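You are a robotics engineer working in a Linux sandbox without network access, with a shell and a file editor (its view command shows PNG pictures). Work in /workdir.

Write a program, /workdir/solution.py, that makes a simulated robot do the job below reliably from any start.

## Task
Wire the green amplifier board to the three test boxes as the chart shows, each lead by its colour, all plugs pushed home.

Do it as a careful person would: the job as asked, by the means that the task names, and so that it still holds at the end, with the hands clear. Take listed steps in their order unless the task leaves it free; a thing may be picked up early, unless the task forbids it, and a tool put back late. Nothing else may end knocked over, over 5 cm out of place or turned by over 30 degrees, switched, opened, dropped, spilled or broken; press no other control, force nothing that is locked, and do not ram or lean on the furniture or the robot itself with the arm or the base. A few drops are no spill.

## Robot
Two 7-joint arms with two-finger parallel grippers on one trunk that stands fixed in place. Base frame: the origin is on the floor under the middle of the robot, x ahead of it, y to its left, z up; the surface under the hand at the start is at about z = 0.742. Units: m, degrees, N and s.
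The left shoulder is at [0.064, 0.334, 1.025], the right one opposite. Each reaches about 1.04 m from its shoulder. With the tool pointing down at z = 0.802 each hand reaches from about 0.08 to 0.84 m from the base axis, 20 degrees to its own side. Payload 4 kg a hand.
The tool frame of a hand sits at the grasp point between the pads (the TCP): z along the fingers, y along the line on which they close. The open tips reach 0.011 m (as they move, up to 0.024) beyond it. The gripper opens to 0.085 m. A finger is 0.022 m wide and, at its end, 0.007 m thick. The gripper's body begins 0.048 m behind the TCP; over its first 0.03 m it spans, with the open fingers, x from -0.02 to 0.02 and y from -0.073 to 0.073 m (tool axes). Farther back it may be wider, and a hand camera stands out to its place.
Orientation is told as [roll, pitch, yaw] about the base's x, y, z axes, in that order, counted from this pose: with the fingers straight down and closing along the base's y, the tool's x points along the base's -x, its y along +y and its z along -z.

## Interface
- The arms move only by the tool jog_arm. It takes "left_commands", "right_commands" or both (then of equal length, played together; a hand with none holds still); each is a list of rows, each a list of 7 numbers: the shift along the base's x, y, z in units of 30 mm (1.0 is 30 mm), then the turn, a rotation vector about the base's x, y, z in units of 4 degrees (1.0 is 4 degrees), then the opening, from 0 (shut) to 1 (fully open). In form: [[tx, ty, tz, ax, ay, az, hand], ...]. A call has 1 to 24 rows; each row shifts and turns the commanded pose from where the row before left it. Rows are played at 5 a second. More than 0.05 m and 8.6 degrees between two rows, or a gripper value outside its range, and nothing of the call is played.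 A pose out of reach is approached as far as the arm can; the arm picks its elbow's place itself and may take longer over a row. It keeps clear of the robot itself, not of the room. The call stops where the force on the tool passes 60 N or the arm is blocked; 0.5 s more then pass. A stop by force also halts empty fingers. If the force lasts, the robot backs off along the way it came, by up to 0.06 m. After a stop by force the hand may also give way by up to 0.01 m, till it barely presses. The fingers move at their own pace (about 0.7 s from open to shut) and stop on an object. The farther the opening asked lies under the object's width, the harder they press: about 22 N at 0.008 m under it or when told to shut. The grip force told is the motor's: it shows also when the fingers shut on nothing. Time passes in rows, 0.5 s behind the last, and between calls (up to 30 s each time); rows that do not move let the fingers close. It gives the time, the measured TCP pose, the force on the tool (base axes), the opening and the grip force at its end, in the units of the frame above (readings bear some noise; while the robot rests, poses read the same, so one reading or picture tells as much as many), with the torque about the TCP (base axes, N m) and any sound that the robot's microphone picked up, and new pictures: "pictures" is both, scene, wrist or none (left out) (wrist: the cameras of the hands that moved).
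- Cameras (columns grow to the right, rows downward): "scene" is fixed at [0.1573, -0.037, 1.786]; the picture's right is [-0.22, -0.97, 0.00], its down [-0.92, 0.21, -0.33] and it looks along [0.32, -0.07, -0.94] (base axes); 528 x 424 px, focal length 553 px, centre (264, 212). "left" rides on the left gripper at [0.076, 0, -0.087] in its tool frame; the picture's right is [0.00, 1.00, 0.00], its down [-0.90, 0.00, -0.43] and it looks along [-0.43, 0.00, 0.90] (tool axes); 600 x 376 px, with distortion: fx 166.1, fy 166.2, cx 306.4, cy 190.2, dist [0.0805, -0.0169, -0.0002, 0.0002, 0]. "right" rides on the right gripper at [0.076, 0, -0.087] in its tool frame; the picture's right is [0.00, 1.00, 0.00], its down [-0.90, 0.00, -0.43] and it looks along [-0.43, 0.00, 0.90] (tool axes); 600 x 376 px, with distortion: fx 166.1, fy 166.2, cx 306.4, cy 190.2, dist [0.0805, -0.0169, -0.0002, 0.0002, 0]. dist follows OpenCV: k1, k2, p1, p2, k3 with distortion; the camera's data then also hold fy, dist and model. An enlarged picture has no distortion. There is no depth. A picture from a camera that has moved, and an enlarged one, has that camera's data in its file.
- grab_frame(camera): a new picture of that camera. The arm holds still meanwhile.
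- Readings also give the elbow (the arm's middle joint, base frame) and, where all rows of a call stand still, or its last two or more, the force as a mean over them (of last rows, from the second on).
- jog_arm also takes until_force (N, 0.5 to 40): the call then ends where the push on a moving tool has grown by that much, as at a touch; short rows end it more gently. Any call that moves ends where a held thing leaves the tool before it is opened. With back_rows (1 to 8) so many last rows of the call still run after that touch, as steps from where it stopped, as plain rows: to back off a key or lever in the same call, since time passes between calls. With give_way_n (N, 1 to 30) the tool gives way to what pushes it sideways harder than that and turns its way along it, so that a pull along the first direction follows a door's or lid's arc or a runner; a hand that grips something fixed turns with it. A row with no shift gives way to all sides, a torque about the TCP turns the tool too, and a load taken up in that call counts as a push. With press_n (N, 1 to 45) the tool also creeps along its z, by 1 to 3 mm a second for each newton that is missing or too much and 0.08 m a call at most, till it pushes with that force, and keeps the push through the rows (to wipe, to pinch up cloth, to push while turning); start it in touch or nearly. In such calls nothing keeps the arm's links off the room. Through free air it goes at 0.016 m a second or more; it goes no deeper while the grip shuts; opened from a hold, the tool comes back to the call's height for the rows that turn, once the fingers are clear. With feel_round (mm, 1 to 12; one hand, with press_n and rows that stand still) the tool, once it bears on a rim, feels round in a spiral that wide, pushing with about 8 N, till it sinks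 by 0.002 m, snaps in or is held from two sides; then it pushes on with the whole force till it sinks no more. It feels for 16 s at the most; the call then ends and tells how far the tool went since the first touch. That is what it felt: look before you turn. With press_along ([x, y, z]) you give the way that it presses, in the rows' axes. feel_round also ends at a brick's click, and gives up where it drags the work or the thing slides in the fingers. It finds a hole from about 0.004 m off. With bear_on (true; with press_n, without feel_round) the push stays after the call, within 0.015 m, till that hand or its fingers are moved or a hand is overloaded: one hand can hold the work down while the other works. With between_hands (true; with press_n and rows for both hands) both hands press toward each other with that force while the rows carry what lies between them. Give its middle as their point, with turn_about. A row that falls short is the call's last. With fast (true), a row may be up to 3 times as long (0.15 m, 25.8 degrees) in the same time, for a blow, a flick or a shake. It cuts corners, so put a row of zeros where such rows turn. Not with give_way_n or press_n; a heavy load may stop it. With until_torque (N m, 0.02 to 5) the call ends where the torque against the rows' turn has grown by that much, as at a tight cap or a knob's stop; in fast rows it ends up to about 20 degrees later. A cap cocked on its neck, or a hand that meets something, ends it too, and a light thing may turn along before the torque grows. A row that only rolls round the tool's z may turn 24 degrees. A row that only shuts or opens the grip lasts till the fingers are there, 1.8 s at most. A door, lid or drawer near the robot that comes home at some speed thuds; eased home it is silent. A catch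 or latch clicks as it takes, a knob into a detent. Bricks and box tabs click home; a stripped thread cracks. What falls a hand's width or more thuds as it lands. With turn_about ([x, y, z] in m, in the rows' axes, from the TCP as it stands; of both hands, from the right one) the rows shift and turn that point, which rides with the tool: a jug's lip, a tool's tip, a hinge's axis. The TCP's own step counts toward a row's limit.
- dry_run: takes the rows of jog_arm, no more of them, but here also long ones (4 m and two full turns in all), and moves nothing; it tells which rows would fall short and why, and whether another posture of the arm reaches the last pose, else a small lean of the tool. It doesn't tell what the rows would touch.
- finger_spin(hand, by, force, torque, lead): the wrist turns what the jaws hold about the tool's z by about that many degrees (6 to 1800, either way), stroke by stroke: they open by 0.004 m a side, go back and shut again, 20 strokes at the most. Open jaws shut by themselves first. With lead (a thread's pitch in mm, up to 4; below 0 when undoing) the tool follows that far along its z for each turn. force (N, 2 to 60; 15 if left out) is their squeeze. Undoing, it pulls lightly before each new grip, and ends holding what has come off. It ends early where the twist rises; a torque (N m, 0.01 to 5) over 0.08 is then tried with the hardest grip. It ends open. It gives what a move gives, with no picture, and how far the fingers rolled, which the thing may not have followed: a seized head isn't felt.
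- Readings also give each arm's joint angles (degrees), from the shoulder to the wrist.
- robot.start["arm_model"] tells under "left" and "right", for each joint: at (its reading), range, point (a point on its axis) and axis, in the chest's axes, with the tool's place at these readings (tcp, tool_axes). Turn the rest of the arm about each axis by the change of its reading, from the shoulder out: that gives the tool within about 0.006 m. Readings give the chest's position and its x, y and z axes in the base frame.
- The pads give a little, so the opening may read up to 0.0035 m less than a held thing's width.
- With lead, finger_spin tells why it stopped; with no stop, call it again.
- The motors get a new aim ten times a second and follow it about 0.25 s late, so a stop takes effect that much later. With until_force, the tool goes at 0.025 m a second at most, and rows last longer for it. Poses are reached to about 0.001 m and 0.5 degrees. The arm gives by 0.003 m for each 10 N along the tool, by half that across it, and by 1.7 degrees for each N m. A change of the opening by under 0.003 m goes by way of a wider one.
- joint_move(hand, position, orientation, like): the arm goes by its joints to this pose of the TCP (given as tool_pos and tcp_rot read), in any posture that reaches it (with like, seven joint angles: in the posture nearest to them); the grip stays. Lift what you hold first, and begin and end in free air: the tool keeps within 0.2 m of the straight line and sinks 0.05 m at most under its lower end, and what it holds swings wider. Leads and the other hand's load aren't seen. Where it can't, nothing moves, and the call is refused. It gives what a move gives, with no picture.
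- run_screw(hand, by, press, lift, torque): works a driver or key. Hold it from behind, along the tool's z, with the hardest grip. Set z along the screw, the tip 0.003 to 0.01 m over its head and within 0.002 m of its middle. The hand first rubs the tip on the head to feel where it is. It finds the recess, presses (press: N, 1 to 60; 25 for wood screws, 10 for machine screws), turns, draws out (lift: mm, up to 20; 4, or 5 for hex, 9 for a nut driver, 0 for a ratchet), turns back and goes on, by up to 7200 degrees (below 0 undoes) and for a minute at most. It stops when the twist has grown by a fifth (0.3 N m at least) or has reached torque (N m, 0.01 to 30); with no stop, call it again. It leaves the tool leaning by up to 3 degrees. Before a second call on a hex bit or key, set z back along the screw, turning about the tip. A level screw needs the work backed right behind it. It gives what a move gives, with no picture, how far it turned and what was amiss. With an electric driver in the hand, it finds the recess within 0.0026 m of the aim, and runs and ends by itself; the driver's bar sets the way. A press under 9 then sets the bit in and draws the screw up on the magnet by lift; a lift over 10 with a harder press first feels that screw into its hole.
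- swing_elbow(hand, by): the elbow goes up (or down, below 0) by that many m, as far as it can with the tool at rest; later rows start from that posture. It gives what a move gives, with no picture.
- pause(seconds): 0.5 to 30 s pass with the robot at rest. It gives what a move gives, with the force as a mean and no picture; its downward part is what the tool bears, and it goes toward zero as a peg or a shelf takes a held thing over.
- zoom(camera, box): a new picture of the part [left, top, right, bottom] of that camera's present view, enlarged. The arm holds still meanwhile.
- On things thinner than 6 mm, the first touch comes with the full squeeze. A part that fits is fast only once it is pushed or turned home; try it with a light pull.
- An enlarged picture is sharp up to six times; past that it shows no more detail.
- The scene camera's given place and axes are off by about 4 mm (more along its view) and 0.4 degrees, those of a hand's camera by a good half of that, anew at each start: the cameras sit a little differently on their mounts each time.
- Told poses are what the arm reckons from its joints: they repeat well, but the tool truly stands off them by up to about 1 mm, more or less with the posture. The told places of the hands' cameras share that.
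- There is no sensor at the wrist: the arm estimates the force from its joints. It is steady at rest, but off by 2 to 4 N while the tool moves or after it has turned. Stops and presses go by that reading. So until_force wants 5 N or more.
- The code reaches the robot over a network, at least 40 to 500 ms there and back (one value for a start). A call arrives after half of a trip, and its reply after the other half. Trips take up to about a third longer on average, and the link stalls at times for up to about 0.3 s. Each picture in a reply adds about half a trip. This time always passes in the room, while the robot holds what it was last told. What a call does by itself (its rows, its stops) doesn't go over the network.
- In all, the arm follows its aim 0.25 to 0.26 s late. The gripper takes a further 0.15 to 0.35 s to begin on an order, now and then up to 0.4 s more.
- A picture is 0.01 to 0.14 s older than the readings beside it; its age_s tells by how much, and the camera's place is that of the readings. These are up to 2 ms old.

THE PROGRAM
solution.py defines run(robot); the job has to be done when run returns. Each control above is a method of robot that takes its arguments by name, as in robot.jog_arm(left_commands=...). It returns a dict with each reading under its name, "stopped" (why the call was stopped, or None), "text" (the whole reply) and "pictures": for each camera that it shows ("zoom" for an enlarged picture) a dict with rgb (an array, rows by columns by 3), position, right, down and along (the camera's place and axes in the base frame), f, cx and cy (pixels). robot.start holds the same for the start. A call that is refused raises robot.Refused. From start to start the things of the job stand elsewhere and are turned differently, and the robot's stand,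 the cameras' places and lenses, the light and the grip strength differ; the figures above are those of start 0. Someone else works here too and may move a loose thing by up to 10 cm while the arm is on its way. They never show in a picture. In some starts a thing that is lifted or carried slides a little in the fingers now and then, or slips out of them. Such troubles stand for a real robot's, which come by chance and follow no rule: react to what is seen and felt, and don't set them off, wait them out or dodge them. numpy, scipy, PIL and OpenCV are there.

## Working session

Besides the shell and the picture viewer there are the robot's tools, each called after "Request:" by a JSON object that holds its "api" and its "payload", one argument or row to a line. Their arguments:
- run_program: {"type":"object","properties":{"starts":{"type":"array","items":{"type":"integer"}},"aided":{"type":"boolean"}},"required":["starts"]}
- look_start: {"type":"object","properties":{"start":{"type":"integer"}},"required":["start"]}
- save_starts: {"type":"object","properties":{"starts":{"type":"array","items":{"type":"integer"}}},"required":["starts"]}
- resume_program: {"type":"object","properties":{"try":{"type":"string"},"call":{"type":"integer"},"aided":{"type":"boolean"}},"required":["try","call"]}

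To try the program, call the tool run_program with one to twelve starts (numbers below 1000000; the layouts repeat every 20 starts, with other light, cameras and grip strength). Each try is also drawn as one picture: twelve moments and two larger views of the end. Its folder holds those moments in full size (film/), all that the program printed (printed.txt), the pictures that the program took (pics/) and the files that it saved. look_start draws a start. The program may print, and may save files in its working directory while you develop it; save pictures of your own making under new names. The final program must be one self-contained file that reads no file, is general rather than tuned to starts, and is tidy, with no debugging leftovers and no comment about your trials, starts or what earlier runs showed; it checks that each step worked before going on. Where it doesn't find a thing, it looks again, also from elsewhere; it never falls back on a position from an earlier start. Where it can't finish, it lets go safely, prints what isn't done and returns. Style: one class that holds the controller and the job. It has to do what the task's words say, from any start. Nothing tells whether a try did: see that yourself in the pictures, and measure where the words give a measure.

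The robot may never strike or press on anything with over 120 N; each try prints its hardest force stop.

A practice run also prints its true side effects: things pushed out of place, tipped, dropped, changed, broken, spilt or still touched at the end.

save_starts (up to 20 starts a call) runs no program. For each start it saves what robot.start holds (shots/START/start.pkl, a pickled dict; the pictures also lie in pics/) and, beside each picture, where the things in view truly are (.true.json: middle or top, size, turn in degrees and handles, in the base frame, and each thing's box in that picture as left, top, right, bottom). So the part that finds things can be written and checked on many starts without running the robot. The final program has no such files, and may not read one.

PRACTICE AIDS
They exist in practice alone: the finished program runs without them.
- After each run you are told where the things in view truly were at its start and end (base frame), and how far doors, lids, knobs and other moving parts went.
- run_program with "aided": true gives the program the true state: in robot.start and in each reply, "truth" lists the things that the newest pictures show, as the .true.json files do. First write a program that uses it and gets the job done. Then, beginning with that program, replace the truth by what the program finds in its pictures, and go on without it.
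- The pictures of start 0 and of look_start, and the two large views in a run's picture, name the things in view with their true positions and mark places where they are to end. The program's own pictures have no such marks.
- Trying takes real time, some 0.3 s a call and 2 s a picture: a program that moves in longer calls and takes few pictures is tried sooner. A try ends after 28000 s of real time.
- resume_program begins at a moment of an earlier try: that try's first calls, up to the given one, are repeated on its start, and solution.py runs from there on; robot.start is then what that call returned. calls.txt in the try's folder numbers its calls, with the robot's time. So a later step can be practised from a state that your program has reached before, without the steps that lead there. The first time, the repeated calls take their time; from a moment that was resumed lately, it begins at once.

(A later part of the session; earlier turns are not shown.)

Request:
{"api": "run_program", "payload": {
  "starts": [2,5,17,7],
  "aided": true
}}

```text
start 2: the program ran to its end; ended at 1501 s after 642 calls; force stops 0; side effects: none; picture: runs/020_start2/film.png
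truly, at the start (base frame, m): red test lead middle [0.539, -0.259, 0.744]; red plug middle [0.445, -0.238, 0.747], turned 88.0 degrees; red plug middle [0.444, -0.274, 0.747], turned 88.0 degrees; black test lead middle [0.525, 0.322, 0.744]; black plug middle [0.435, 0.288, 0.747], turned 121.0 degrees; black plug middle [0.453, 0.258, 0.747], turned 121.0 degrees; yellow test lead middle [0.391, -0.265, 0.744]; yellow plug middle [0.307, -0.232, 0.747], turned 112.0 degrees; yellow plug middle [0.32, -0.265, 0.747], turned 112.0 degrees; green test lead middle [0.579, 0.144, 0.744]; green plug middle [0.482, 0.144, 0.747], turned 100.0 degrees; green plug middle [0.489, 0.109, 0.747], turned 100.0 degrees; blue test lead middle [0.448, 0.15, 0.744]; blue plug middle [0.367, 0.154, 0.747], turned 74.0 degrees; blue plug middle [0.356, 0.119, 0.747], turned 74.0 degrees; white test lead middle [0.56, -0.442, 0.744]
truly, at the end (base frame, m): red test lead middle [0.513, 0.002, 0.813]; red plug middle [0.45, -0.013, 0.789], turned -35.0 degrees; red plug middle [0.52, 0.041, 0.809], turned -75.0 degrees; black test lead middle [0.515, -0.056, 0.836]; black plug middle [0.52, 0.003, 0.809], turned 66.0 degrees; black plug middle [0.45, -0.127, 0.789], turned 87.0 degrees; yellow test lead middle [0.498, -0.023, 0.833]; yellow plug middle [0.52, -0.051, 0.809], turned 79.0 degrees; yellow plug middle [0.45, 0.025, 0.789], turned 93.0 degrees; green test lead middle [0.521, -0.064, 0.826]; green plug middle [0.52, -0.089, 0.809], turned 63.0 degrees; green plug middle [0.45, -0.051, 0.789], turned 96.0 degrees; blue test lead middle [0.526, -0.101, 0.84]; blue plug middle [0.45, -0.089, 0.789], turned 27.0 degrees; blue plug middle [0.52, -0.143, 0.809], turned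 48.0 degrees; white test lead middle [0.514, -0.184, 0.823]
red True 484.8; yellow True 756.1; green True 956.2; blue True 1120.5; white True 1307.8; black True 1500.9; All six leads are plugged in.

start 5: the program ran to its end; ended at 1246 s after 602 calls; force stops 0; side effects: none; picture: runs/020_start5/film.png
truly, at the start (base frame, m): red test lead middle [0.465, -0.31, 0.749]; red plug middle [0.402, -0.235, 0.747], turned -142.0 degrees; red plug middle [0.39, -0.26, 0.747], turned -121.0 degrees; black test lead middle [0.52, 0.203, 0.744]; black plug middle [0.424, 0.216, 0.747], turned 93.0 degrees; black plug middle [0.426, 0.18, 0.747], turned 93.0 degrees; yellow test lead middle [0.492, -0.391, 0.747]; yellow plug middle [0.408, -0.34, 0.748], turned -128.0 degrees; yellow plug middle [0.411, -0.364, 0.749], turned -96.0 degrees; green test lead middle [0.496, 0.025, 0.744]; green plug middle [0.416, 0.078, 0.748], turned 68.0 degrees; green plug middle [0.402, 0.044, 0.748], turned 68.0 degrees; blue test lead middle [0.706, 0.198, 0.744]; blue plug middle [0.61, 0.192, 0.747], turned 104.0 degrees; blue plug middle [0.619, 0.157, 0.747], turned 104.0 degrees; white test lead middle [0.687, -0.431, 0.744]
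truly, at the end (base frame, m): red test lead middle [0.606, 0.022, 0.82]; red plug middle [0.619, 0.051, 0.809], turned -175.0 degrees; red plug middle [0.549, -0.013, 0.789], turned 26.0 degrees; black test lead middle [0.619, -0.056, 0.833]; black plug middle [0.55, -0.127, 0.789], turned 51.0 degrees; black plug middle [0.619, 0.013, 0.809], turned 55.0 degrees; yellow test lead middle [0.625, -0.007, 0.826]; yellow plug middle [0.62, -0.051, 0.809], turned -82.0 degrees; yellow plug middle [0.548, 0.025, 0.789], turned 14.0 degrees; green test lead middle [0.621, -0.079, 0.823]; green plug middle [0.62, -0.089, 0.812], turned 56.0 degrees; green plug middle [0.549, -0.051, 0.789], turned 55.0 degrees; blue test lead middle [0.62, -0.097, 0.854]; blue plug middle [0.549, -0.089, 0.789], turned 70.0 degrees; blue plug middle [0.62, -0.143, 0.809], turned 40.0 degrees; white test lead middle [0.617, -0.18, 0.824]
red True 253.9; yellow True 403.0; green True 577.0; blue True 753.8; white True 954.2; black True 1246.4; All six leads are plugged in.

start 17: the program ran to its end; ended at 3090 s after 1198 calls; force stops 1, the hardest at 291 N; side effects: none; picture: runs/020_start17/film.png
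truly, at the start (base frame, m): red test lead middle [0.575, -0.265, 0.744]; red plug middle [0.483, -0.246, 0.747], turned 84.0 degrees; red plug middle [0.48, -0.282, 0.747], turned 84.0 degrees; black test lead middle [0.588, 0.203, 0.749]; black plug middle [0.525, 0.276, 0.747], turned -142.0 degrees; black plug middle [0.511, 0.25, 0.748], turned -115.0 degrees; yellow test lead middle [0.695, -0.277, 0.744]; yellow plug middle [0.601, -0.3, 0.747], turned 115.0 degrees; yellow plug middle [0.616, -0.333, 0.747], turned 115.0 degrees; green test lead middle [0.758, 0.149, 0.744]; green plug middle [0.664, 0.132, 0.747], turned 111.0 degrees; green plug middle [0.676, 0.098, 0.747], turned 111.0 degrees; blue test lead middle [0.636, 0.211, 0.746]; blue plug middle [0.55, 0.199, 0.748], turned 114.0 degrees; blue plug middle [0.54, 0.18, 0.747], turned 105.0 degrees; white test lead middle [0.603, -0.385, 0.744]
truly, at the end (base frame, m): red test lead middle [0.576, 0.158, 0.763]; red plug middle [0.577, 0.237, 0.748], turned -139.0 degrees; red plug middle [0.503, 0.174, 0.747], turned -64.0 degrees; black test lead middle [0.394, 0.13, 0.751]; black plug middle [0.497, 0.148, 0.748], turned -99.0 degrees; black plug middle [0.456, 0.174, 0.748], turned -72.0 degrees; yellow test lead middle [0.655, -0.022, 0.825]; yellow plug middle [0.594, 0.025, 0.789], turned -143.0 degrees; yellow plug middle [0.67, -0.051, 0.809], turned 157.0 degrees; green test lead middle [0.672, -0.055, 0.848]; green plug middle [0.594, -0.051, 0.789], turned 59.0 degrees; green plug middle [0.67, -0.089, 0.809], turned 45.0 degrees; blue test lead middle [0.57, 0.286, 0.748]; blue plug middle [0.524, 0.206, 0.749], turned -37.0 degrees; blue plug middle [0.548, 0.196, 0.748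], turned -7.0 degrees; white test lead middle [0.541, 0.219, 0.794]
red False 1097.5; yellow True 1539.3; green True 1905.8; blue False 2264.0; white False 2684.1; black False 3090.3; Not done: the red lead, the blue lead, the white lead, the black lead

start 7: the program ran to its end; ended at 1303 s after 529 calls; force stops 0; side effects: none; picture: runs/020_start7/film.png
truly, at the start (base frame, m): red test lead middle [0.51, -0.4, 0.744]; red plug middle [0.433, -0.342, 0.747], turned 64.0 degrees; red plug middle [0.417, -0.374, 0.747], turned 64.0 degrees; black test lead middle [0.707, 0.104, 0.744]; black plug middle [0.63, 0.162, 0.747], turned 63.0 degrees; black plug middle [0.614, 0.13, 0.747], turned 63.0 degrees; yellow test lead middle [0.592, -0.461, 0.745]; yellow plug middle [0.519, -0.397, 0.748], turned 61.0 degrees; yellow plug middle [0.501, -0.429, 0.747], turned 60.0 degrees; green test lead middle [0.487, -0.068, 0.744]; green plug middle [0.398, -0.032, 0.748], turned 78.0 degrees; green plug middle [0.39, -0.067, 0.747], turned 78.0 degrees; blue test lead middle [0.609, 0.091, 0.744]; blue plug middle [0.512, 0.101, 0.747], turned 107.0 degrees; blue plug middle [0.522, 0.067, 0.747], turned 107.0 degrees; white test lead middle [0.696, -0.524, 0.744]
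truly, at the end (base frame, m): red test lead middle [0.585, -0.049, 0.81]; red plug middle [0.544, -0.114, 0.789], turned -178.0 degrees; red plug middle [0.62, -0.059, 0.809], turned 115.0 degrees; black test lead middle [0.615, -0.152, 0.829]; black plug middle [0.62, -0.097, 0.809], turned 52.0 degrees; black plug middle [0.548, -0.227, 0.789], turned 104.0 degrees; yellow test lead middle [0.61, -0.113, 0.828]; yellow plug middle [0.62, -0.151, 0.809], turned 104.0 degrees; yellow plug middle [0.543, -0.076, 0.789], turned 167.0 degrees; green test lead middle [0.627, -0.168, 0.824]; green plug middle [0.62, -0.189, 0.809], turned 56.0 degrees; green plug middle [0.546, -0.152, 0.789], turned 67.0 degrees; blue test lead middle [0.62, -0.206, 0.83]; blue plug middle [0.617, -0.253, 0.809], turned 31.0 degrees; blue plug middle [0.547, -0.19, 0.789], turned 111.0 degrees; white test lead middle [0.613, -0.28, 0.823]
red True 268.6; yellow True 450.7; green True 662.2; blue True 843.0; white True 1055.5; black True 1303.1; All six leads are plugged in.
```

```bash
cd /workdir && for s in 2 5 7 17; do echo "=== $s"; grep -E "STEP|STOP|SHORT|REFUSED|HEARD" runs/020_start$s/log.txt | cut -c1-230; done
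```

```text
=== 2
REFUSED zoom None
REFUSED zoom None
REFUSED zoom None
REFUSED zoom None
REFUSED zoom None
REFUSED zoom None
REFUSED zoom None
REFUSED zoom None
REFUSED zoom None
REFUSED zoom None
REFUSED zoom None
REFUSED zoom None
REFUSED zoom None
REFUSED zoom None
REFUSED zoom None
REFUSED zoom None
REFUSED zoom None
REFUSED zoom None
REFUSED zoom None
REFUSED zoom None
REFUSED zoom None
NOTE [29] STEP red pick True {'left': None, 'right': 'across'}
REFUSED zoom None
REFUSED zoom None
REFUSED zoom None
   SHORT {'left': array([-0.0016,  0.0061,  0.0092]), 'right': array([ 0.0181, -0.0196, -0.0117])} ["left joints allow a turn about the tool's z of: [90.0, -360.0]", "right joints allow a turn about the tool's z of: [100.0, -330.0
NOTE [40] STEP red take False {'left': 'upright', 'right': 'across'}
  [42] t153.7 jog_arm l [0.4862, 0.1477, 1.0066] [4.6, -16.3, 8.2] F [3.1, -3.1, -4.4] gap 0.0118 q [31, 17, -2, 97, 17, 58, 130] STOP stopped in row 4 (left hand): the force on the tool changed by as much as was asked; the comman
  [42] t153.7 jog_arm r [0.5899, 0.0782, 1.0698] [4.2, -63.2, 83.9] F [-2.9, 1.5, 5.6] gap 0.0118 q [0, 41, -25, 79, -57, 54, -78] STOP stopped in row 4 (left hand): the force on the tool changed by as much as was asked; the comma
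  [43] t155.9 jog_arm l [0.487, 0.1609, 0.9985] [4.9, -8.3, 8.9] F [1.2, -2.2, -3.0] gap 0.0118 q [26, 20, -2, 91, 11, 65, 138] STOP stopped in row 6 (right hand): the arm was blocked; the commanded pose is now the measured one
  [43] t155.9 jog_arm r [0.5913, 0.122, 1.0362] [7.6, -40.3, 78.9] F [-1.2, 4.4, 3.5] gap 0.0118 q [23, 42, -3, 60, -39, 64, -110] STOP stopped in row 6 (right hand): the arm was blocked; the commanded pose is now the measured one
NOTE [45] STEP red let go True {'left': 'upright', 'right': None}
REFUSED zoom None
REFUSED zoom None
REFUSED zoom None
REFUSED zoom None
REFUSED zoom None
REFUSED zoom None
REFUSED zoom None
NOTE [54] STEP red take False {'left': 'upright', 'right': None}
NOTE [60] STEP red take False {'left': None, 'right': None}
REFUSED zoom None
REFUSED zoom None
REFUSED zoom None
REFUSED zoom None
REFUSED zoom None
REFUSED zoom None
REFUSED zoom None
REFUSED zoom None
REFUSED zoom None
REFUSED zoom None
REFUSED zoom None
REFUSED zoom None
   HEARD thud
REFUSED zoom None
REFUSED zoom None
REFUSED zoom None
REFUSED zoom None
REFUSED zoom None
REFUSED zoom None
REFUSED zoom None
REFUSED zoom None
NOTE [83] STEP red pick True {'left': 'across', 'right': None}
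REFUSED zoom None
REFUSED zoom None
REFUSED zoom None
REFUSED zoom None
REFUSED zoom None
REFUSED zoom None
NOTE [95] STEP red take True {'left': 'across', 'right': 'upright'}
NOTE [99] STEP red let go True {'left': None, 'right': 'upright'}
REFUSED zoom None
REFUSED zoom None
REFUSED zoom None
NOTE [108] STEP red take True {'left': 'upright', 'right': 'upright'}
REFUSED zoom None
REFUSED zoom None
   HEARD snap
REFUSED zoom None
NOTE [121] STEP red board True {'left': None, 'right': 'upright'}
REFUSED zoom None
REFUSED zoom None
REFUSED zoom None
  [131] t465.2 jog_arm r [0.5192, 0.0361, 0.8448] [0.5, -42.0, 72.1] F [1.9, 0.5, 1.1] gap 0.0118 q [11, 42, -18, 109, -83, 20, -51] STOP stopped in row 5 (right hand): the force on the tool changed by as much as was asked; the co
REFUSED zoom None
   HEARD snap
REFUSED zoom None
NOTE [140] STEP red box True {'left': None, 'right': None}
REFUSED zoom None
REFUSED zoom None
NOTE [149] STEP yellow pick True {'left': None, 'right': 'across'}
REFUSED zoom None
REFUSED zoom None
REFUSED zoom None
NOTE [158] STEP yellow take True {'left': 'upright', 'right': 'across'}
NOTE [162] STEP yellow let go True {'left': 'upright', 'right': None}
REFUSED zoom None
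REFUSED zoom None
REFUSED zoom None
NOTE [172] STEP yellow take True {'left': 'upright', 'right': 'upright'}
REFUSED zoom None
REFUSED zoom None
   HEARD snap
REFUSED zoom None
NOTE [185] STEP yellow board True {'left': None, 'right': 'upright'}
REFUSED zoom None
REFUSED zoom None
NOTE [190] STEP yellow box False {'left': None, 'right': 'askew'}
   HEARD thud
   HEARD pop
NOTE [198] STEP yellow unplug True {'left': 'upright', 'right': None}
REFUSED zoom None
REFUSED zoom None
REFUSED zoom None
NOTE [207] STEP yellow take True {'left': 'upright', 'right': 'upright'}
REFUSED zoom None
REFUSED zoom None
   HEARD snap
REFUSED zoom None
NOTE [220] STEP yellow board True {'left': None, 'right': 'upright'}
REFUSED zoom None
REFUSED zoom None
  [226] t723.1 jog_arm r [0.526, -0.0596, 0.8493] [0.3, -36.3, 64.7] F [1.0, 0.1, 0.3] gap 0.0118 q [3, 37, -17, 114, -70, 19, -64] STOP stopped in row 9 (right hand): the force on the tool changed by as much as was asked; the com
   HEARD snap
REFUSED zoom None
NOTE [240] STEP yellow box True {'left': None, 'right': None}
REFUSED zoom None
REFUSED zoom None
REFUSED zoom None
REFUSED zoom None
REFUSED zoom None
REFUSED zoom None
REFUSED zoom None
REFUSED zoom None
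NOTE [253] STEP green pick True {'left': 'across', 'right': None}
REFUSED zoom None
REFUSED zoom None
REFUSED zoom None
NOTE [262] STEP green take True {'left': 'across', 'right': 'upright'}
NOTE [266] STEP green let go True {'left': None, 'right': 'upright'}
REFUSED zoom None
REFUSED zoom None
REFUSED zoom None
NOTE [275] STEP green take True {'left': 'upright', 'right': 'upright'}
REFUSED zoom None
REFUSED zoom None
   HEARD snap
REFUSED zoom None
NOTE [287] STEP green board True {'left': None, 'right': 'upright'}
REFUSED zoom None
REFUSED zoom None
   HEARD snap
REFUSED zoom None
NOTE [300] STEP green box True {'left': None, 'right': None}
REFUSED zoom None
REFUSED zoom None
NOTE [309] STEP blue pick True {'left': 'across', 'right': None}
REFUSED zoom None
REFUSED zoom None
REFUSED zoom None
NOTE [318] STEP blue take True {'left': 'across', 'right': 'upright'}
NOTE [322] STEP blue let go True {'left': None, 'right': 'upright'}
REFUSED zoom None
REFUSED zoom None
REFUSED zoom None
NOTE [332] STEP blue take True {'left': 'upright', 'right': 'upright'}
REFUSED zoom None
REFUSED zoom None
   HEARD snap
REFUSED zoom None
NOTE [348] STEP blue board True {'left': None, 'right': 'upright'}
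REFUSED zoom None
REFUSED zoom None
   HEARD snap
REFUSED zoom None
NOTE [359] STEP blue box True {'left': None, 'right': None}
REFUSED zoom None
REFUSED zoom None
NOTE [368] STEP white pick True {'left': None, 'right': 'across'}
REFUSED zoom None
REFUSED zoom None
REFUSED zoom None
REFUSED zoom None
NOTE [378] STEP white take True {'left': 'upright', 'right': 'across'}
NOTE [383] STEP white let go True {'left': 'upright', 'right': None}
REFUSED zoom None
REFUSED zoom None
REFUSED zoom None
REFUSED zoom None
NOTE [393] STEP white take True {'left': 'upright', 'right': 'upright'}
REFUSED zoom None
REFUSED zoom None
   HEARD snap
REFUSED zoom None
NOTE [409] STEP white board True {'left': None, 'right': 'upright'}
REFUSED zoom None
REFUSED zoom None
   HEARD snap
REFUSED zoom None
NOTE [421] STEP white box True {'left': None, 'right': None}
REFUSED zoom None
REFUSED zoom None
NOTE [430] STEP black pick True {'left': 'across', 'right': None}
REFUSED zoom None
REFUSED zoom None
REFUSED zoom None
NOTE [439] STEP black take True {'left': 'across', 'right': 'upright'}
NOTE [443] STEP black let go True {'left': None, 'right': 'upright'}
REFUSED zoom None
REFUSED zoom None
REFUSED zoom None
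NOTE [452] STEP black take True {'left': 'upright', 'right': 'upright'}
REFUSED zoom None
REFUSED zoom None
REFUSED zoom None
   HEARD snap
REFUSED zoom None
NOTE [471] STEP black board True {'left': None, 'right': 'upright'}
REFUSED zoom None
REFUSED zoom None
REFUSED zoom None
   HEARD snap
REFUSED zoom None
NOTE [486] STEP black box True {'left': None, 'right': None}
=== 5
REFUSED zoom None
REFUSED zoom None
REFUSED zoom None
REFUSED zoom None
REFUSED zoom None
REFUSED zoom None
REFUSED zoom None
REFUSED zoom None
REFUSED zoom None
REFUSED zoom None
REFUSED zoom None
REFUSED zoom None
REFUSED zoom None
REFUSED zoom None
REFUSED zoom None
REFUSED zoom None
REFUSED zoom None
REFUSED zoom None
REFUSED zoom None
REFUSED zoom None
NOTE [28] STEP red pick True {'left': None, 'right': 'across'}
REFUSED zoom None
REFUSED zoom None
REFUSED zoom None
NOTE [37] STEP red take True {'left': 'upright', 'right': 'across'}
NOTE [41] STEP red let go True {'left': 'upright', 'right': None}
REFUSED zoom None
REFUSED zoom None
REFUSED zoom None
REFUSED zoom None
REFUSED zoom None
REFUSED zoom None
NOTE [54] STEP red take True {'left': 'upright', 'right': 'upright'}
REFUSED zoom None
REFUSED zoom None
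REFUSED zoom None
  [65] t206.9 jog_arm l [0.5439, -0.0121, 0.8286] [-0.1, -38.6, -2.2] F [-0.5, -1.0, 1.8] gap 0.0115 q [50, 42, 1, 107, 85, 26, 56] STOP stopped in row 5 (left hand): the force on the tool changed by as much as was asked; the comm
REFUSED zoom None
   HEARD snap
REFUSED zoom None
NOTE [75] STEP red board True {'left': None, 'right': 'upright'}
REFUSED zoom None
REFUSED zoom None
   HEARD snap
REFUSED zoom None
NOTE [90] STEP red box True {'left': None, 'right': None}
REFUSED zoom None
REFUSED zoom None
NOTE [99] STEP yellow pick True {'left': None, 'right': 'across'}
REFUSED zoom None
REFUSED zoom None
REFUSED zoom None
NOTE [108] STEP yellow take True {'left': 'upright', 'right': 'across'}
NOTE [114] STEP yellow let go True {'left': 'upright', 'right': None}
REFUSED zoom None
REFUSED zoom None
REFUSED zoom None
NOTE [125] STEP yellow take True {'left': 'upright', 'right': 'upright'}
REFUSED zoom None
REFUSED zoom None
   HEARD snap
REFUSED zoom None
NOTE [141] STEP yellow board True {'left': None, 'right': 'upright'}
REFUSED zoom None
REFUSED zoom None
   HEARD snap
REFUSED zoom None
NOTE [153] STEP yellow box True {'left': None, 'right': None}
REFUSED zoom None
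REFUSED zoom None
NOTE [162] STEP green pick True {'left': 'across', 'right': None}
REFUSED zoom None
REFUSED zoom None
REFUSED zoom None
NOTE [171] STEP green take True {'left': 'across', 'right': 'upright'}
NOTE [175] STEP green let go True {'left': None, 'right': 'upright'}
REFUSED zoom None
REFUSED zoom None
REFUSED zoom None
NOTE [184] STEP green take True {'left': 'upright', 'right': 'upright'}
REFUSED zoom None
REFUSED zoom None
   HEARD snap
REFUSED zoom None
NOTE [198] STEP green board True {'left': None, 'right': 'upright'}
REFUSED zoom None
REFUSED zoom None
   HEARD snap
REFUSED zoom None
NOTE [211] STEP green box True {'left': None, 'right': None}
REFUSED zoom None
REFUSED zoom None
NOTE [220] STEP blue pick True {'left': 'across', 'right': None}
REFUSED zoom None
REFUSED zoom None
REFUSED zoom None
NOTE [232] STEP blue take True {'left': 'across', 'right': 'upright'}
NOTE [238] STEP blue let go True {'left': None, 'right': 'upright'}
REFUSED zoom None
REFUSED zoom None
REFUSED zoom None
NOTE [247] STEP blue take True {'left': 'upright', 'right': 'upright'}
REFUSED zoom None
REFUSED zoom None
REFUSED zoom None
  [256] t707.1 jog_arm l [0.5417, -0.0877, 0.8283] [0.1, -37.8, -7.6] F [-1.8, -0.1, -0.1] gap 0.012 q [61, 45, 12, 97, 60, 21, 79] STOP stopped in row 6 (left hand): the force on the tool changed by as much as was asked; the comm
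REFUSED zoom None
  [259] t712.2 jog_arm l [0.543, -0.0882, 0.8287] [0.0, -37.8, -7.6] F [0.1, 3.2, 1.0] gap 0.012 q [61, 45, 12, 97, 60, 21, 80] STOP stopped in row 6 (left hand): the force on the tool changed by as much as was asked; the commande
REFUSED zoom None
   HEARD snap
REFUSED zoom None
NOTE [269] STEP blue board True {'left': None, 'right': 'upright'}
REFUSED zoom None
REFUSED zoom None
   HEARD snap
REFUSED zoom None
NOTE [281] STEP blue box True {'left': None, 'right': None}
REFUSED zoom None
REFUSED zoom None
NOTE [290] STEP white pick True {'left': None, 'right': 'across'}
REFUSED zoom None
REFUSED zoom None
REFUSED zoom None
REFUSED zoom None
NOTE [300] STEP white take True {'left': 'upright', 'right': 'across'}
NOTE [304] STEP white let go True {'left': 'upright', 'right': None}
REFUSED zoom None
REFUSED zoom None
REFUSED zoom None
REFUSED zoom None
NOTE [314] STEP white take True {'left': 'upright', 'right': 'upright'}
REFUSED zoom None
REFUSED zoom None
REFUSED zoom None
  [328] t908.9 jog_arm l [0.5437, -0.1633, 0.8285] [-0.4, -36.7, -12.4] F [-0.8, -0.8, 0.6] gap 0.012 q [54, 50, -4, 85, 61, 31, 87] STOP stopped in row 6 (left hand): the force on the tool changed by as much as was asked; the com
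REFUSED zoom None
   HEARD snap
REFUSED zoom None
NOTE [338] STEP white board True {'left': None, 'right': 'upright'}
REFUSED zoom None
REFUSED zoom None
   HEARD snap
REFUSED zoom None
NOTE [352] STEP white box True {'left': None, 'right': None}
REFUSED zoom None
REFUSED zoom None
NOTE [361] STEP black pick True {'left': 'across', 'right': None}
REFUSED zoom None
REFUSED zoom None
REFUSED zoom None
NOTE [373] STEP black take True {'left': 'across', 'right': 'upright'}
NOTE [378] STEP black let go True {'left': None, 'right': 'upright'}
REFUSED zoom None
REFUSED zoom None
REFUSED zoom None
NOTE [387] STEP black take True {'left': 'upright', 'right': 'upright'}
REFUSED zoom None
REFUSED zoom None
REFUSED zoom None
  [399] t1101.3 jog_arm l [0.5424, -0.1264, 0.826] [0.6, -36.8, -11.1] F [-1.3, 2.6, 0.4] gap 0.0115 q [62, 48, 12, 91, 50, 22, 92] STOP stopped in row 5 (left hand): the force on the tool changed by as much as was asked; the comm
REFUSED zoom None
  [402] t1106.3 jog_arm l [0.543, -0.1266, 0.8263] [0.6, -36.9, -11.0] F [-0.1, -0.8, 1.5] gap 0.0115 q [62, 48, 12, 91, 50, 22, 92] STOP stopped in row 6 (left hand): the force on the tool changed by as much as was asked; the com
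REFUSED zoom None
  [405] t1111.2 jog_arm l [0.5436, -0.127, 0.8266] [0.5, -36.9, -11.0] F [-2.4, 1.1, 0.8] gap 0.0115 q [61, 48, 11, 91, 50, 22, 92] STOP stopped in row 6 (left hand): the force on the tool changed by as much as was asked; the comm
REFUSED zoom None
NOTE [408] STEP black board False {'left': 'upright', 'right': 'upright'}
REFUSED zoom None
REFUSED zoom None
REFUSED zoom None
  [426] t1153.2 jog_arm l [0.5437, -0.1255, 0.8259] [0.1, -40.2, -10.3] F [-0.5, 0.9, 1.5] gap 0.0115 q [58, 48, 4, 93, 72, 26, 71] STOP stopped in row 5 (left hand): the force on the tool changed by as much as was asked; the comm
REFUSED zoom None
  [429] t1158.4 jog_arm l [0.539, -0.125, 0.8248] [0.1, -40.1, -10.3] F [-0.5, -0.5, 1.3] gap 0.0115 q [58, 48, 4, 94, 72, 26, 70] STOP stopped in row 6 (left hand): the force on the tool changed by as much as was asked; the comma
REFUSED zoom None
  [432] t1163.3 jog_arm l [0.5386, -0.1255, 0.8244] [0.1, -40.1, -10.3] F [-0.8, -0.7, 1.4] gap 0.0115 q [58, 48, 4, 94, 72, 26, 70] STOP stopped in row 6 (left hand): the force on the tool changed by as much as was asked; the com
REFUSED zoom None
NOTE [435] STEP black board False {'left': 'upright', 'right': 'upright'}
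REFUSED zoom None
REFUSED zoom None
REFUSED zoom None
   HEARD snap
REFUSED zoom None
NOTE [461] STEP black board True {'left': None, 'right': 'upright'}
REFUSED zoom None
REFUSED zoom None
   HEARD snap
REFUSED zoom None
NOTE [475] STEP black box True {'left': None, 'right': None}
< truncated lines 415-609 >
..., 1.2, 0.2] gap 0.0115 q [7, 17, -31, 112, 42, 43, 104] STOP stopped in row 6 (right hand): the held thing left the tool; the commanded pose is now the mea
  [37] t138.3 jog_arm r [0.618, 0.0602, 1.0286] [0.3, -59.7, 83.2] F [0.6, -0.8, 0.7] gap 0.0 q [10, 41, -6, 80, -68, 57, -71] STOP stopped in row 6 (right hand): the held thing left the tool; the commanded pose is now the measure
NOTE [37] STEP red take False {'left': 'upright', 'right': None}
REFUSED zoom None
REFUSED zoom None
REFUSED zoom None
REFUSED zoom None
REFUSED zoom None
REFUSED zoom None
REFUSED zoom None
NOTE [47] STEP red take False {'left': 'upright', 'right': None}
NOTE [53] STEP red take False {'left': None, 'right': None}
REFUSED zoom None
REFUSED zoom None
REFUSED zoom None
REFUSED zoom None
REFUSED zoom None
REFUSED zoom None
REFUSED zoom None
REFUSED zoom None
REFUSED zoom None
REFUSED zoom None
REFUSED zoom None
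REFUSED zoom None
REFUSED zoom None
REFUSED zoom None
REFUSED zoom None
REFUSED zoom None
REFUSED zoom None
REFUSED zoom None
REFUSED zoom None
REFUSED zoom None
REFUSED zoom None
REFUSED zoom None
REFUSED zoom None
REFUSED zoom None
NOTE [70] STEP red pick False {'left': None, 'right': None}
REFUSED zoom None
REFUSED zoom None
REFUSED zoom None
REFUSED zoom None
REFUSED zoom None
REFUSED zoom None
REFUSED zoom None
REFUSED zoom None
REFUSED zoom None
REFUSED zoom None
REFUSED zoom None
REFUSED zoom None
REFUSED zoom None
REFUSED zoom None
REFUSED zoom None
REFUSED zoom None
REFUSED zoom None
REFUSED zoom None
REFUSED zoom None
REFUSED zoom None
REFUSED zoom None
REFUSED zoom None
REFUSED zoom None
REFUSED zoom None
NOTE [86] STEP red pick False {'left': None, 'right': None}
REFUSED zoom None
REFUSED zoom None
REFUSED zoom None
REFUSED zoom None
REFUSED zoom None
REFUSED zoom None
REFUSED zoom None
REFUSED zoom None
REFUSED zoom None
REFUSED zoom None
REFUSED zoom None
REFUSED zoom None
REFUSED zoom None
REFUSED zoom None
REFUSED zoom None
REFUSED zoom None
REFUSED zoom None
REFUSED zoom None
REFUSED zoom None
REFUSED zoom None
REFUSED zoom None
REFUSED zoom None
REFUSED zoom None
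REFUSED zoom None
NOTE [102] STEP red pick False {'left': None, 'right': None}
REFUSED zoom None
REFUSED zoom None
REFUSED zoom None
REFUSED zoom None
REFUSED zoom None
REFUSED zoom None
REFUSED zoom None
REFUSED zoom None
REFUSED zoom None
REFUSED zoom None
REFUSED zoom None
REFUSED zoom None
REFUSED zoom None
REFUSED zoom None
REFUSED zoom None
REFUSED zoom None
REFUSED zoom None
REFUSED zoom None
REFUSED zoom None
REFUSED zoom None
REFUSED zoom None
REFUSED zoom None
REFUSED zoom None
REFUSED zoom None
NOTE [118] STEP red pick False {'left': None, 'right': None}
REFUSED zoom None
REFUSED zoom None
REFUSED zoom None
REFUSED zoom None
REFUSED zoom None
REFUSED zoom None
REFUSED zoom None
REFUSED zoom None
REFUSED zoom None
REFUSED zoom None
REFUSED zoom None
REFUSED zoom None
REFUSED zoom None
REFUSED zoom None
REFUSED zoom None
REFUSED zoom None
REFUSED zoom None
REFUSED zoom None
REFUSED zoom None
REFUSED zoom None
REFUSED zoom None
REFUSED zoom None
REFUSED zoom None
REFUSED zoom None
NOTE [134] STEP red pick False {'left': None, 'right': None}
REFUSED zoom None
REFUSED zoom None
REFUSED zoom None
REFUSED zoom None
REFUSED zoom None
REFUSED zoom None
REFUSED zoom None
REFUSED zoom None
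REFUSED zoom None
REFUSED zoom None
REFUSED zoom None
REFUSED zoom None
REFUSED zoom None
REFUSED zoom None
REFUSED zoom None
REFUSED zoom None
REFUSED zoom None
REFUSED zoom None
REFUSED zoom None
REFUSED zoom None
REFUSED zoom None
REFUSED zoom None
REFUSED zoom None
REFUSED zoom None
NOTE [150] STEP red pick False {'left': None, 'right': None}
REFUSED zoom None
REFUSED zoom None
REFUSED zoom None
REFUSED zoom None
REFUSED zoom None
REFUSED zoom None
REFUSED zoom None
REFUSED zoom None
REFUSED zoom None
REFUSED zoom None
REFUSED zoom None
REFUSED zoom None
REFUSED zoom None
REFUSED zoom None
REFUSED zoom None
REFUSED zoom None
REFUSED zoom None
REFUSED zoom None
REFUSED zoom None
REFUSED zoom None
REFUSED zoom None
REFUSED zoom None
REFUSED zoom None
REFUSED zoom None
NOTE [166] STEP red pick False {'left': None, 'right': None}
REFUSED zoom None
REFUSED zoom None
REFUSED zoom None
REFUSED zoom None
REFUSED zoom None
REFUSED zoom None
REFUSED zoom None
REFUSED zoom None
NOTE [181] STEP yellow pick True {'left': None, 'right': 'across'}
REFUSED zoom None
REFUSED zoom None
REFUSED zoom None
NOTE [190] STEP yellow take True {'left': 'upright', 'right': 'across'}
NOTE [194] STEP yellow let go True {'left': 'upright', 'right': None}
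REFUSED zoom None
REFUSED zoom None
REFUSED zoom None
REFUSED zoom None
REFUSED zoom None
NOTE [206] STEP yellow take True {'left': 'upright', 'right': 'upright'}
REFUSED zoom None
REFUSED zoom None
REFUSED zoom None
NOTE [222] STEP yellow board False {'left': 'upright', 'right': 'upright'}
REFUSED zoom None
REFUSED zoom None
REFUSED zoom None
REFUSED zoom None
NOTE [242] STEP yellow board False {'left': 'askew', 'right': 'upright'}
NOTE [248] STEP yellow let go True {'left': None, 'right': 'upright'}
REFUSED zoom None
REFUSED zoom None
NOTE [257] STEP yellow take False {'left': None, 'right': 'upright'}
REFUSED zoom None
REFUSED zoom None
NOTE [262] STEP yellow take False {'left': None, 'right': 'upright'}
NOTE [268] STEP yellow take False {'left': None, 'right': None}
REFUSED zoom None
REFUSED zoom None
REFUSED zoom None
REFUSED zoom None
REFUSED zoom None
REFUSED zoom None
REFUSED zoom None
REFUSED zoom None
NOTE [283] STEP yellow pick True {'left': 'across', 'right': None}
REFUSED zoom None
REFUSED zoom None
REFUSED zoom None
NOTE [294] STEP yellow take True {'left': 'across', 'right': 'upright'}
NOTE [298] STEP yellow let go True {'left': None, 'right': 'upright'}
REFUSED zoom None
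REFUSED zoom None
REFUSED zoom None
NOTE [307] STEP yellow take True {'left': 'upright', 'right': 'upright'}
REFUSED zoom None
REFUSED zoom None
  [315] t1490.0 jog_arm l [0.596, 0.0261, 0.8282] [-1.0, -44.3, 3.7] F [0.6, -1.1, 1.0] gap 0.0115 q [52, 45, 11, 107, 97, 24, 40] STOP stopped in row 9 (left hand): the force on the tool changed by as much as was asked; the comma
   HEARD snap
REFUSED zoom None
NOTE [330] STEP yellow board True {'left': None, 'right': 'upright'}
REFUSED zoom None
REFUSED zoom None
   HEARD snap
REFUSED zoom None
NOTE [342] STEP yellow box True {'left': None, 'right': None}
REFUSED zoom None
REFUSED zoom None
NOTE [345] STEP green pick False {'left': None, 'right': None}
REFUSED zoom None
REFUSED zoom None
REFUSED zoom None
REFUSED zoom None
REFUSED zoom None
REFUSED zoom None
REFUSED zoom None
REFUSED zoom None
NOTE [354] STEP green pick False {'left': None, 'right': None}
REFUSED zoom None
REFUSED zoom None
REFUSED zoom None
REFUSED zoom None
REFUSED zoom None
REFUSED zoom None
REFUSED zoom None
REFUSED zoom None
NOTE [363] STEP green pick False {'left': None, 'right': None}
REFUSED zoom None
REFUSED zoom None
REFUSED zoom None
REFUSED zoom None
REFUSED zoom None
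REFUSED zoom None
REFUSED zoom None
REFUSED zoom None
NOTE [372] STEP green pick False {'left': None, 'right': None}
REFUSED zoom None
REFUSED zoom None
REFUSED zoom None
REFUSED zoom None
REFUSED zoom None
REFUSED zoom None
REFUSED zoom None
REFUSED zoom None
NOTE [381] STEP green pick False {'left': None, 'right': None}
REFUSED zoom None
REFUSED zoom None
REFUSED zoom None
REFUSED zoom None
REFUSED zoom None
REFUSED zoom None
REFUSED zoom None
REFUSED zoom None
NOTE [396] STEP green pick True {'left': 'across', 'right': None}
   HEARD thud
REFUSED zoom None
REFUSED zoom None
REFUSED zoom None
NOTE [405] STEP green take True {'left': 'across', 'right': 'upright'}
NOTE [409] STEP green let go True {'left': None, 'right': 'upright'}
   HEARD thud
REFUSED zoom None
REFUSED zoom None
REFUSED zoom None
NOTE [418] STEP green take True {'left': 'upright', 'right': 'upright'}
REFUSED zoom None
REFUSED zoom None
   HEARD snap
REFUSED zoom None
NOTE [433] STEP green board True {'left': None, 'right': 'upright'}
REFUSED zoom None
REFUSED zoom None
   HEARD snap
REFUSED zoom None
NOTE [445] STEP green box True {'left': None, 'right': None}
REFUSED zoom None
REFUSED zoom None
  [450] t1927.0 jog_arm l [0.5304, 0.1788, 0.7763] [0.2, 0.0, 14.4] F [1.4, 0.3, 0.0] gap 0.0196 q [10, 45, -12, 96, 13, 41, 137] STOP stopped in row 4 (left hand): the force on the tool changed by as much as was asked; the comman
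NOTE [450] STEP blue pick False {'left': None, 'right': None}
REFUSED zoom None
REFUSED zoom None
REFUSED zoom None
REFUSED zoom None
REFUSED zoom None
REFUSED zoom None
REFUSED zoom None
REFUSED zoom None
  [461] t1962.8 jog_arm l [0.5302, 0.1791, 0.7762] [0.4, -0.4, 14.3] F [-0.6, -0.8, 0.9] gap 0.0196 q [10, 45, -12, 96, 14, 40, 136] STOP stopped in row 5 (left hand): the force on the tool changed by as much as was asked; the com
NOTE [461] STEP blue pick False {'left': None, 'right': None}
REFUSED zoom None
REFUSED zoom None
REFUSED zoom None
REFUSED zoom None
REFUSED zoom None
REFUSED zoom None
REFUSED zoom None
REFUSED zoom None
  [472] t1995.0 jog_arm l [0.5521, 0.1999, 0.7763] [-0.2, -0.2, 22.3] F [-1.6, 0.9, 0.8] gap 0.0196 q [7, 46, -12, 93, 13, 42, 132] STOP stopped in row 4 (left hand): the force on the tool changed by as much as was asked; the comm
NOTE [472] STEP blue pick False {'left': None, 'right': None}
REFUSED zoom None
REFUSED zoom None
REFUSED zoom None
REFUSED zoom None
REFUSED zoom None
REFUSED zoom None
REFUSED zoom None
REFUSED zoom None
  [483] t2037.0 jog_arm l [0.5366, 0.1805, 0.7765] [0.2, -0.1, 14.1] F [0.4, -0.2, 0.5] gap 0.0196 q [8, 46, -15, 94, 17, 42, 135] STOP stopped in row 5 (left hand): the force on the tool changed by as much as was asked; the comma
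NOTE [483] STEP blue pick False {'left': None, 'right': None}
REFUSED zoom None
REFUSED zoom None
REFUSED zoom None
REFUSED zoom None
REFUSED zoom None
REFUSED zoom None
REFUSED zoom None
REFUSED zoom None
  [494] t2076.2 jog_arm l [0.536, 0.1798, 0.7764] [0.0, 0.0, 14.7] F [-0.5, -0.2, 1.5] gap 0.0196 q [7, 46, -16, 94, 18, 42, 133] STOP stopped in row 5 (left hand): the force on the tool changed by as much as was asked; the comman
NOTE [494] STEP blue pick False {'left': None, 'right': None}
REFUSED zoom None
REFUSED zoom None
REFUSED zoom None
REFUSED zoom None
REFUSED zoom None
REFUSED zoom None
REFUSED zoom None
REFUSED zoom None
  [505] t2119.3 jog_arm l [0.5545, 0.1847, 0.7763] [0.2, 0.1, 14.5] F [-0.5, -0.7, 1.0] gap 0.0196 q [6, 48, -18, 91, 19, 45, 134] STOP stopped in row 5 (left hand): the force on the tool changed by as much as was asked; the comma
NOTE [505] STEP blue pick False {'left': None, 'right': None}
REFUSED zoom None
REFUSED zoom None
REFUSED zoom None
REFUSED zoom None
REFUSED zoom None
REFUSED zoom None
REFUSED zoom None
REFUSED zoom None
REFUSED zoom None
REFUSED zoom None
REFUSED zoom None
REFUSED zoom None
REFUSED zoom None
REFUSED zoom None
REFUSED zoom None
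REFUSED zoom None
REFUSED zoom None
REFUSED zoom None
REFUSED zoom None
REFUSED zoom None
REFUSED zoom None
REFUSED zoom None
REFUSED zoom None
REFUSED zoom None
REFUSED zoom None
REFUSED zoom None
  [528] t2256.4 jog_arm l [0.5502, 0.1832, 0.7766] [0.1, -0.1, 14.0] F [-1.0, -0.5, 1.3] gap 0.0196 q [4, 48, -20, 92, 22, 44, 132] STOP stopped in row 4 (left hand): the force on the tool changed by as much as was asked; the comm
NOTE [528] STEP blue pick False {'left': None, 'right': None}
REFUSED zoom None
REFUSED zoom None
REFUSED zoom None
REFUSED zoom None
REFUSED zoom None
REFUSED zoom None
REFUSED zoom None
REFUSED zoom None
NOTE [544] STEP white pick True {'left': None, 'right': 'across'}
REFUSED zoom None
REFUSED zoom None
REFUSED zoom None
REFUSED zoom None
  [555] t2348.2 jog_arm l [0.4895, 0.1671, 0.9632] [0.5, -24.1, 11.6] F [-2.3, -1.6, 0.7] gap 0.0118 q [7, 18, -31, 110, 40, 45, 106] STOP stopped in row 6 (right hand): the force on the tool passed its limit at 291 N (the reading
  [555] t2348.2 jog_arm r [0.6875, -0.1483, 0.8159] [32.5, -47.8, 44.2] F [7.5, 12.2, -19.2] gap 0.0 q [-11, 65, -7, 68, -56, 65, -80] STOP stopped in row 6 (right hand): the force on the tool passed its limit at 291 N (the readin
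NOTE [555] STEP white take False {'left': 'upright', 'right': None}
  [556] t2348.9 jog_arm r [0.7107, -0.1711, 0.8126] [30.9, -49.3, 41.5] F [2.8, 11.4, 21.5] gap 0.0 q [-12, 66, -7, 68, -58, 63, -79] STOP stopped in row 1 (right hand): the arm was blocked; the commanded pose is now the measured 
  [557] t2349.6 jog_arm r [0.7204, -0.1675, 0.8474] [26.0, -51.9, 45.4] F [0.1, 4.4, -5.1] gap 0.0 q [-12, 62, -8, 69, -59, 62, -77] STOP stopped in row 1 (right hand): the arm was blocked; the commanded pose is now the measured o
REFUSED zoom None
REFUSED zoom None
NOTE [566] STEP white take False {'left': 'upright', 'right': None}
NOTE [572] STEP white take False {'left': None, 'right': None}
REFUSED zoom None
REFUSED zoom None
REFUSED zoom None
REFUSED zoom None
REFUSED zoom None
REFUSED zoom None
REFUSED zoom None
REFUSED zoom None
NOTE [587] STEP white pick True {'left': 'across', 'right': None}
REFUSED zoom None
REFUSED zoom None
NOTE [596] STEP white take False {'left': 'across', 'right': None}
REFUSED zoom None
REFUSED zoom None
NOTE [606] STEP white take False {'left': 'across', 'right': None}
NOTE [612] STEP white take False {'left': None, 'right': None}
REFUSED zoom None
REFUSED zoom None
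REFUSED zoom None
REFUSED zoom None
REFUSED zoom None
REFUSED zoom None
REFUSED zoom None
REFUSED zoom None
NOTE [627] STEP white pick True {'left': 'across', 'right': None}
REFUSED zoom None
REFUSED zoom None
REFUSED zoom None
REFUSED zoom None
NOTE [638] STEP white take False {'left': 'across', 'right': None}
REFUSED zoom None
REFUSED zoom None
REFUSED zoom None
REFUSED zoom None
REFUSED zoom None
REFUSED zoom None
REFUSED zoom None
REFUSED zoom None
NOTE [661] STEP black pick True {'left': 'across', 'right': None}
   HEARD thud
REFUSED zoom None
REFUSED zoom None
NOTE [670] STEP black take False {'left': 'across', 'right': None}
REFUSED zoom None
REFUSED zoom None
NOTE [680] STEP black take False {'left': 'across', 'right': None}
NOTE [686] STEP black take False {'left': None, 'right': None}
REFUSED zoom None
REFUSED zoom None
REFUSED zoom None
REFUSED zoom None
REFUSED zoom None
REFUSED zoom None
REFUSED zoom None
REFUSED zoom None
NOTE [701] STEP black pick True {'left': 'across', 'right': None}
REFUSED zoom None
REFUSED zoom None
NOTE [710] STEP black take False {'left': 'across', 'right': None}
REFUSED zoom None
REFUSED zoom None
NOTE [720] STEP black take False {'left': 'across', 'right': None}
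NOTE [726] STEP black take False {'left': None, 'right': None}
REFUSED zoom None
REFUSED zoom None
REFUSED zoom None
REFUSED zoom None
REFUSED zoom None
REFUSED zoom None
REFUSED zoom None
REFUSED zoom None
NOTE [741] STEP black pick True {'left': 'across', 'right': None}
REFUSED zoom None
REFUSED zoom None
NOTE [750] STEP black take False {'left': 'across', 'right': None}
```

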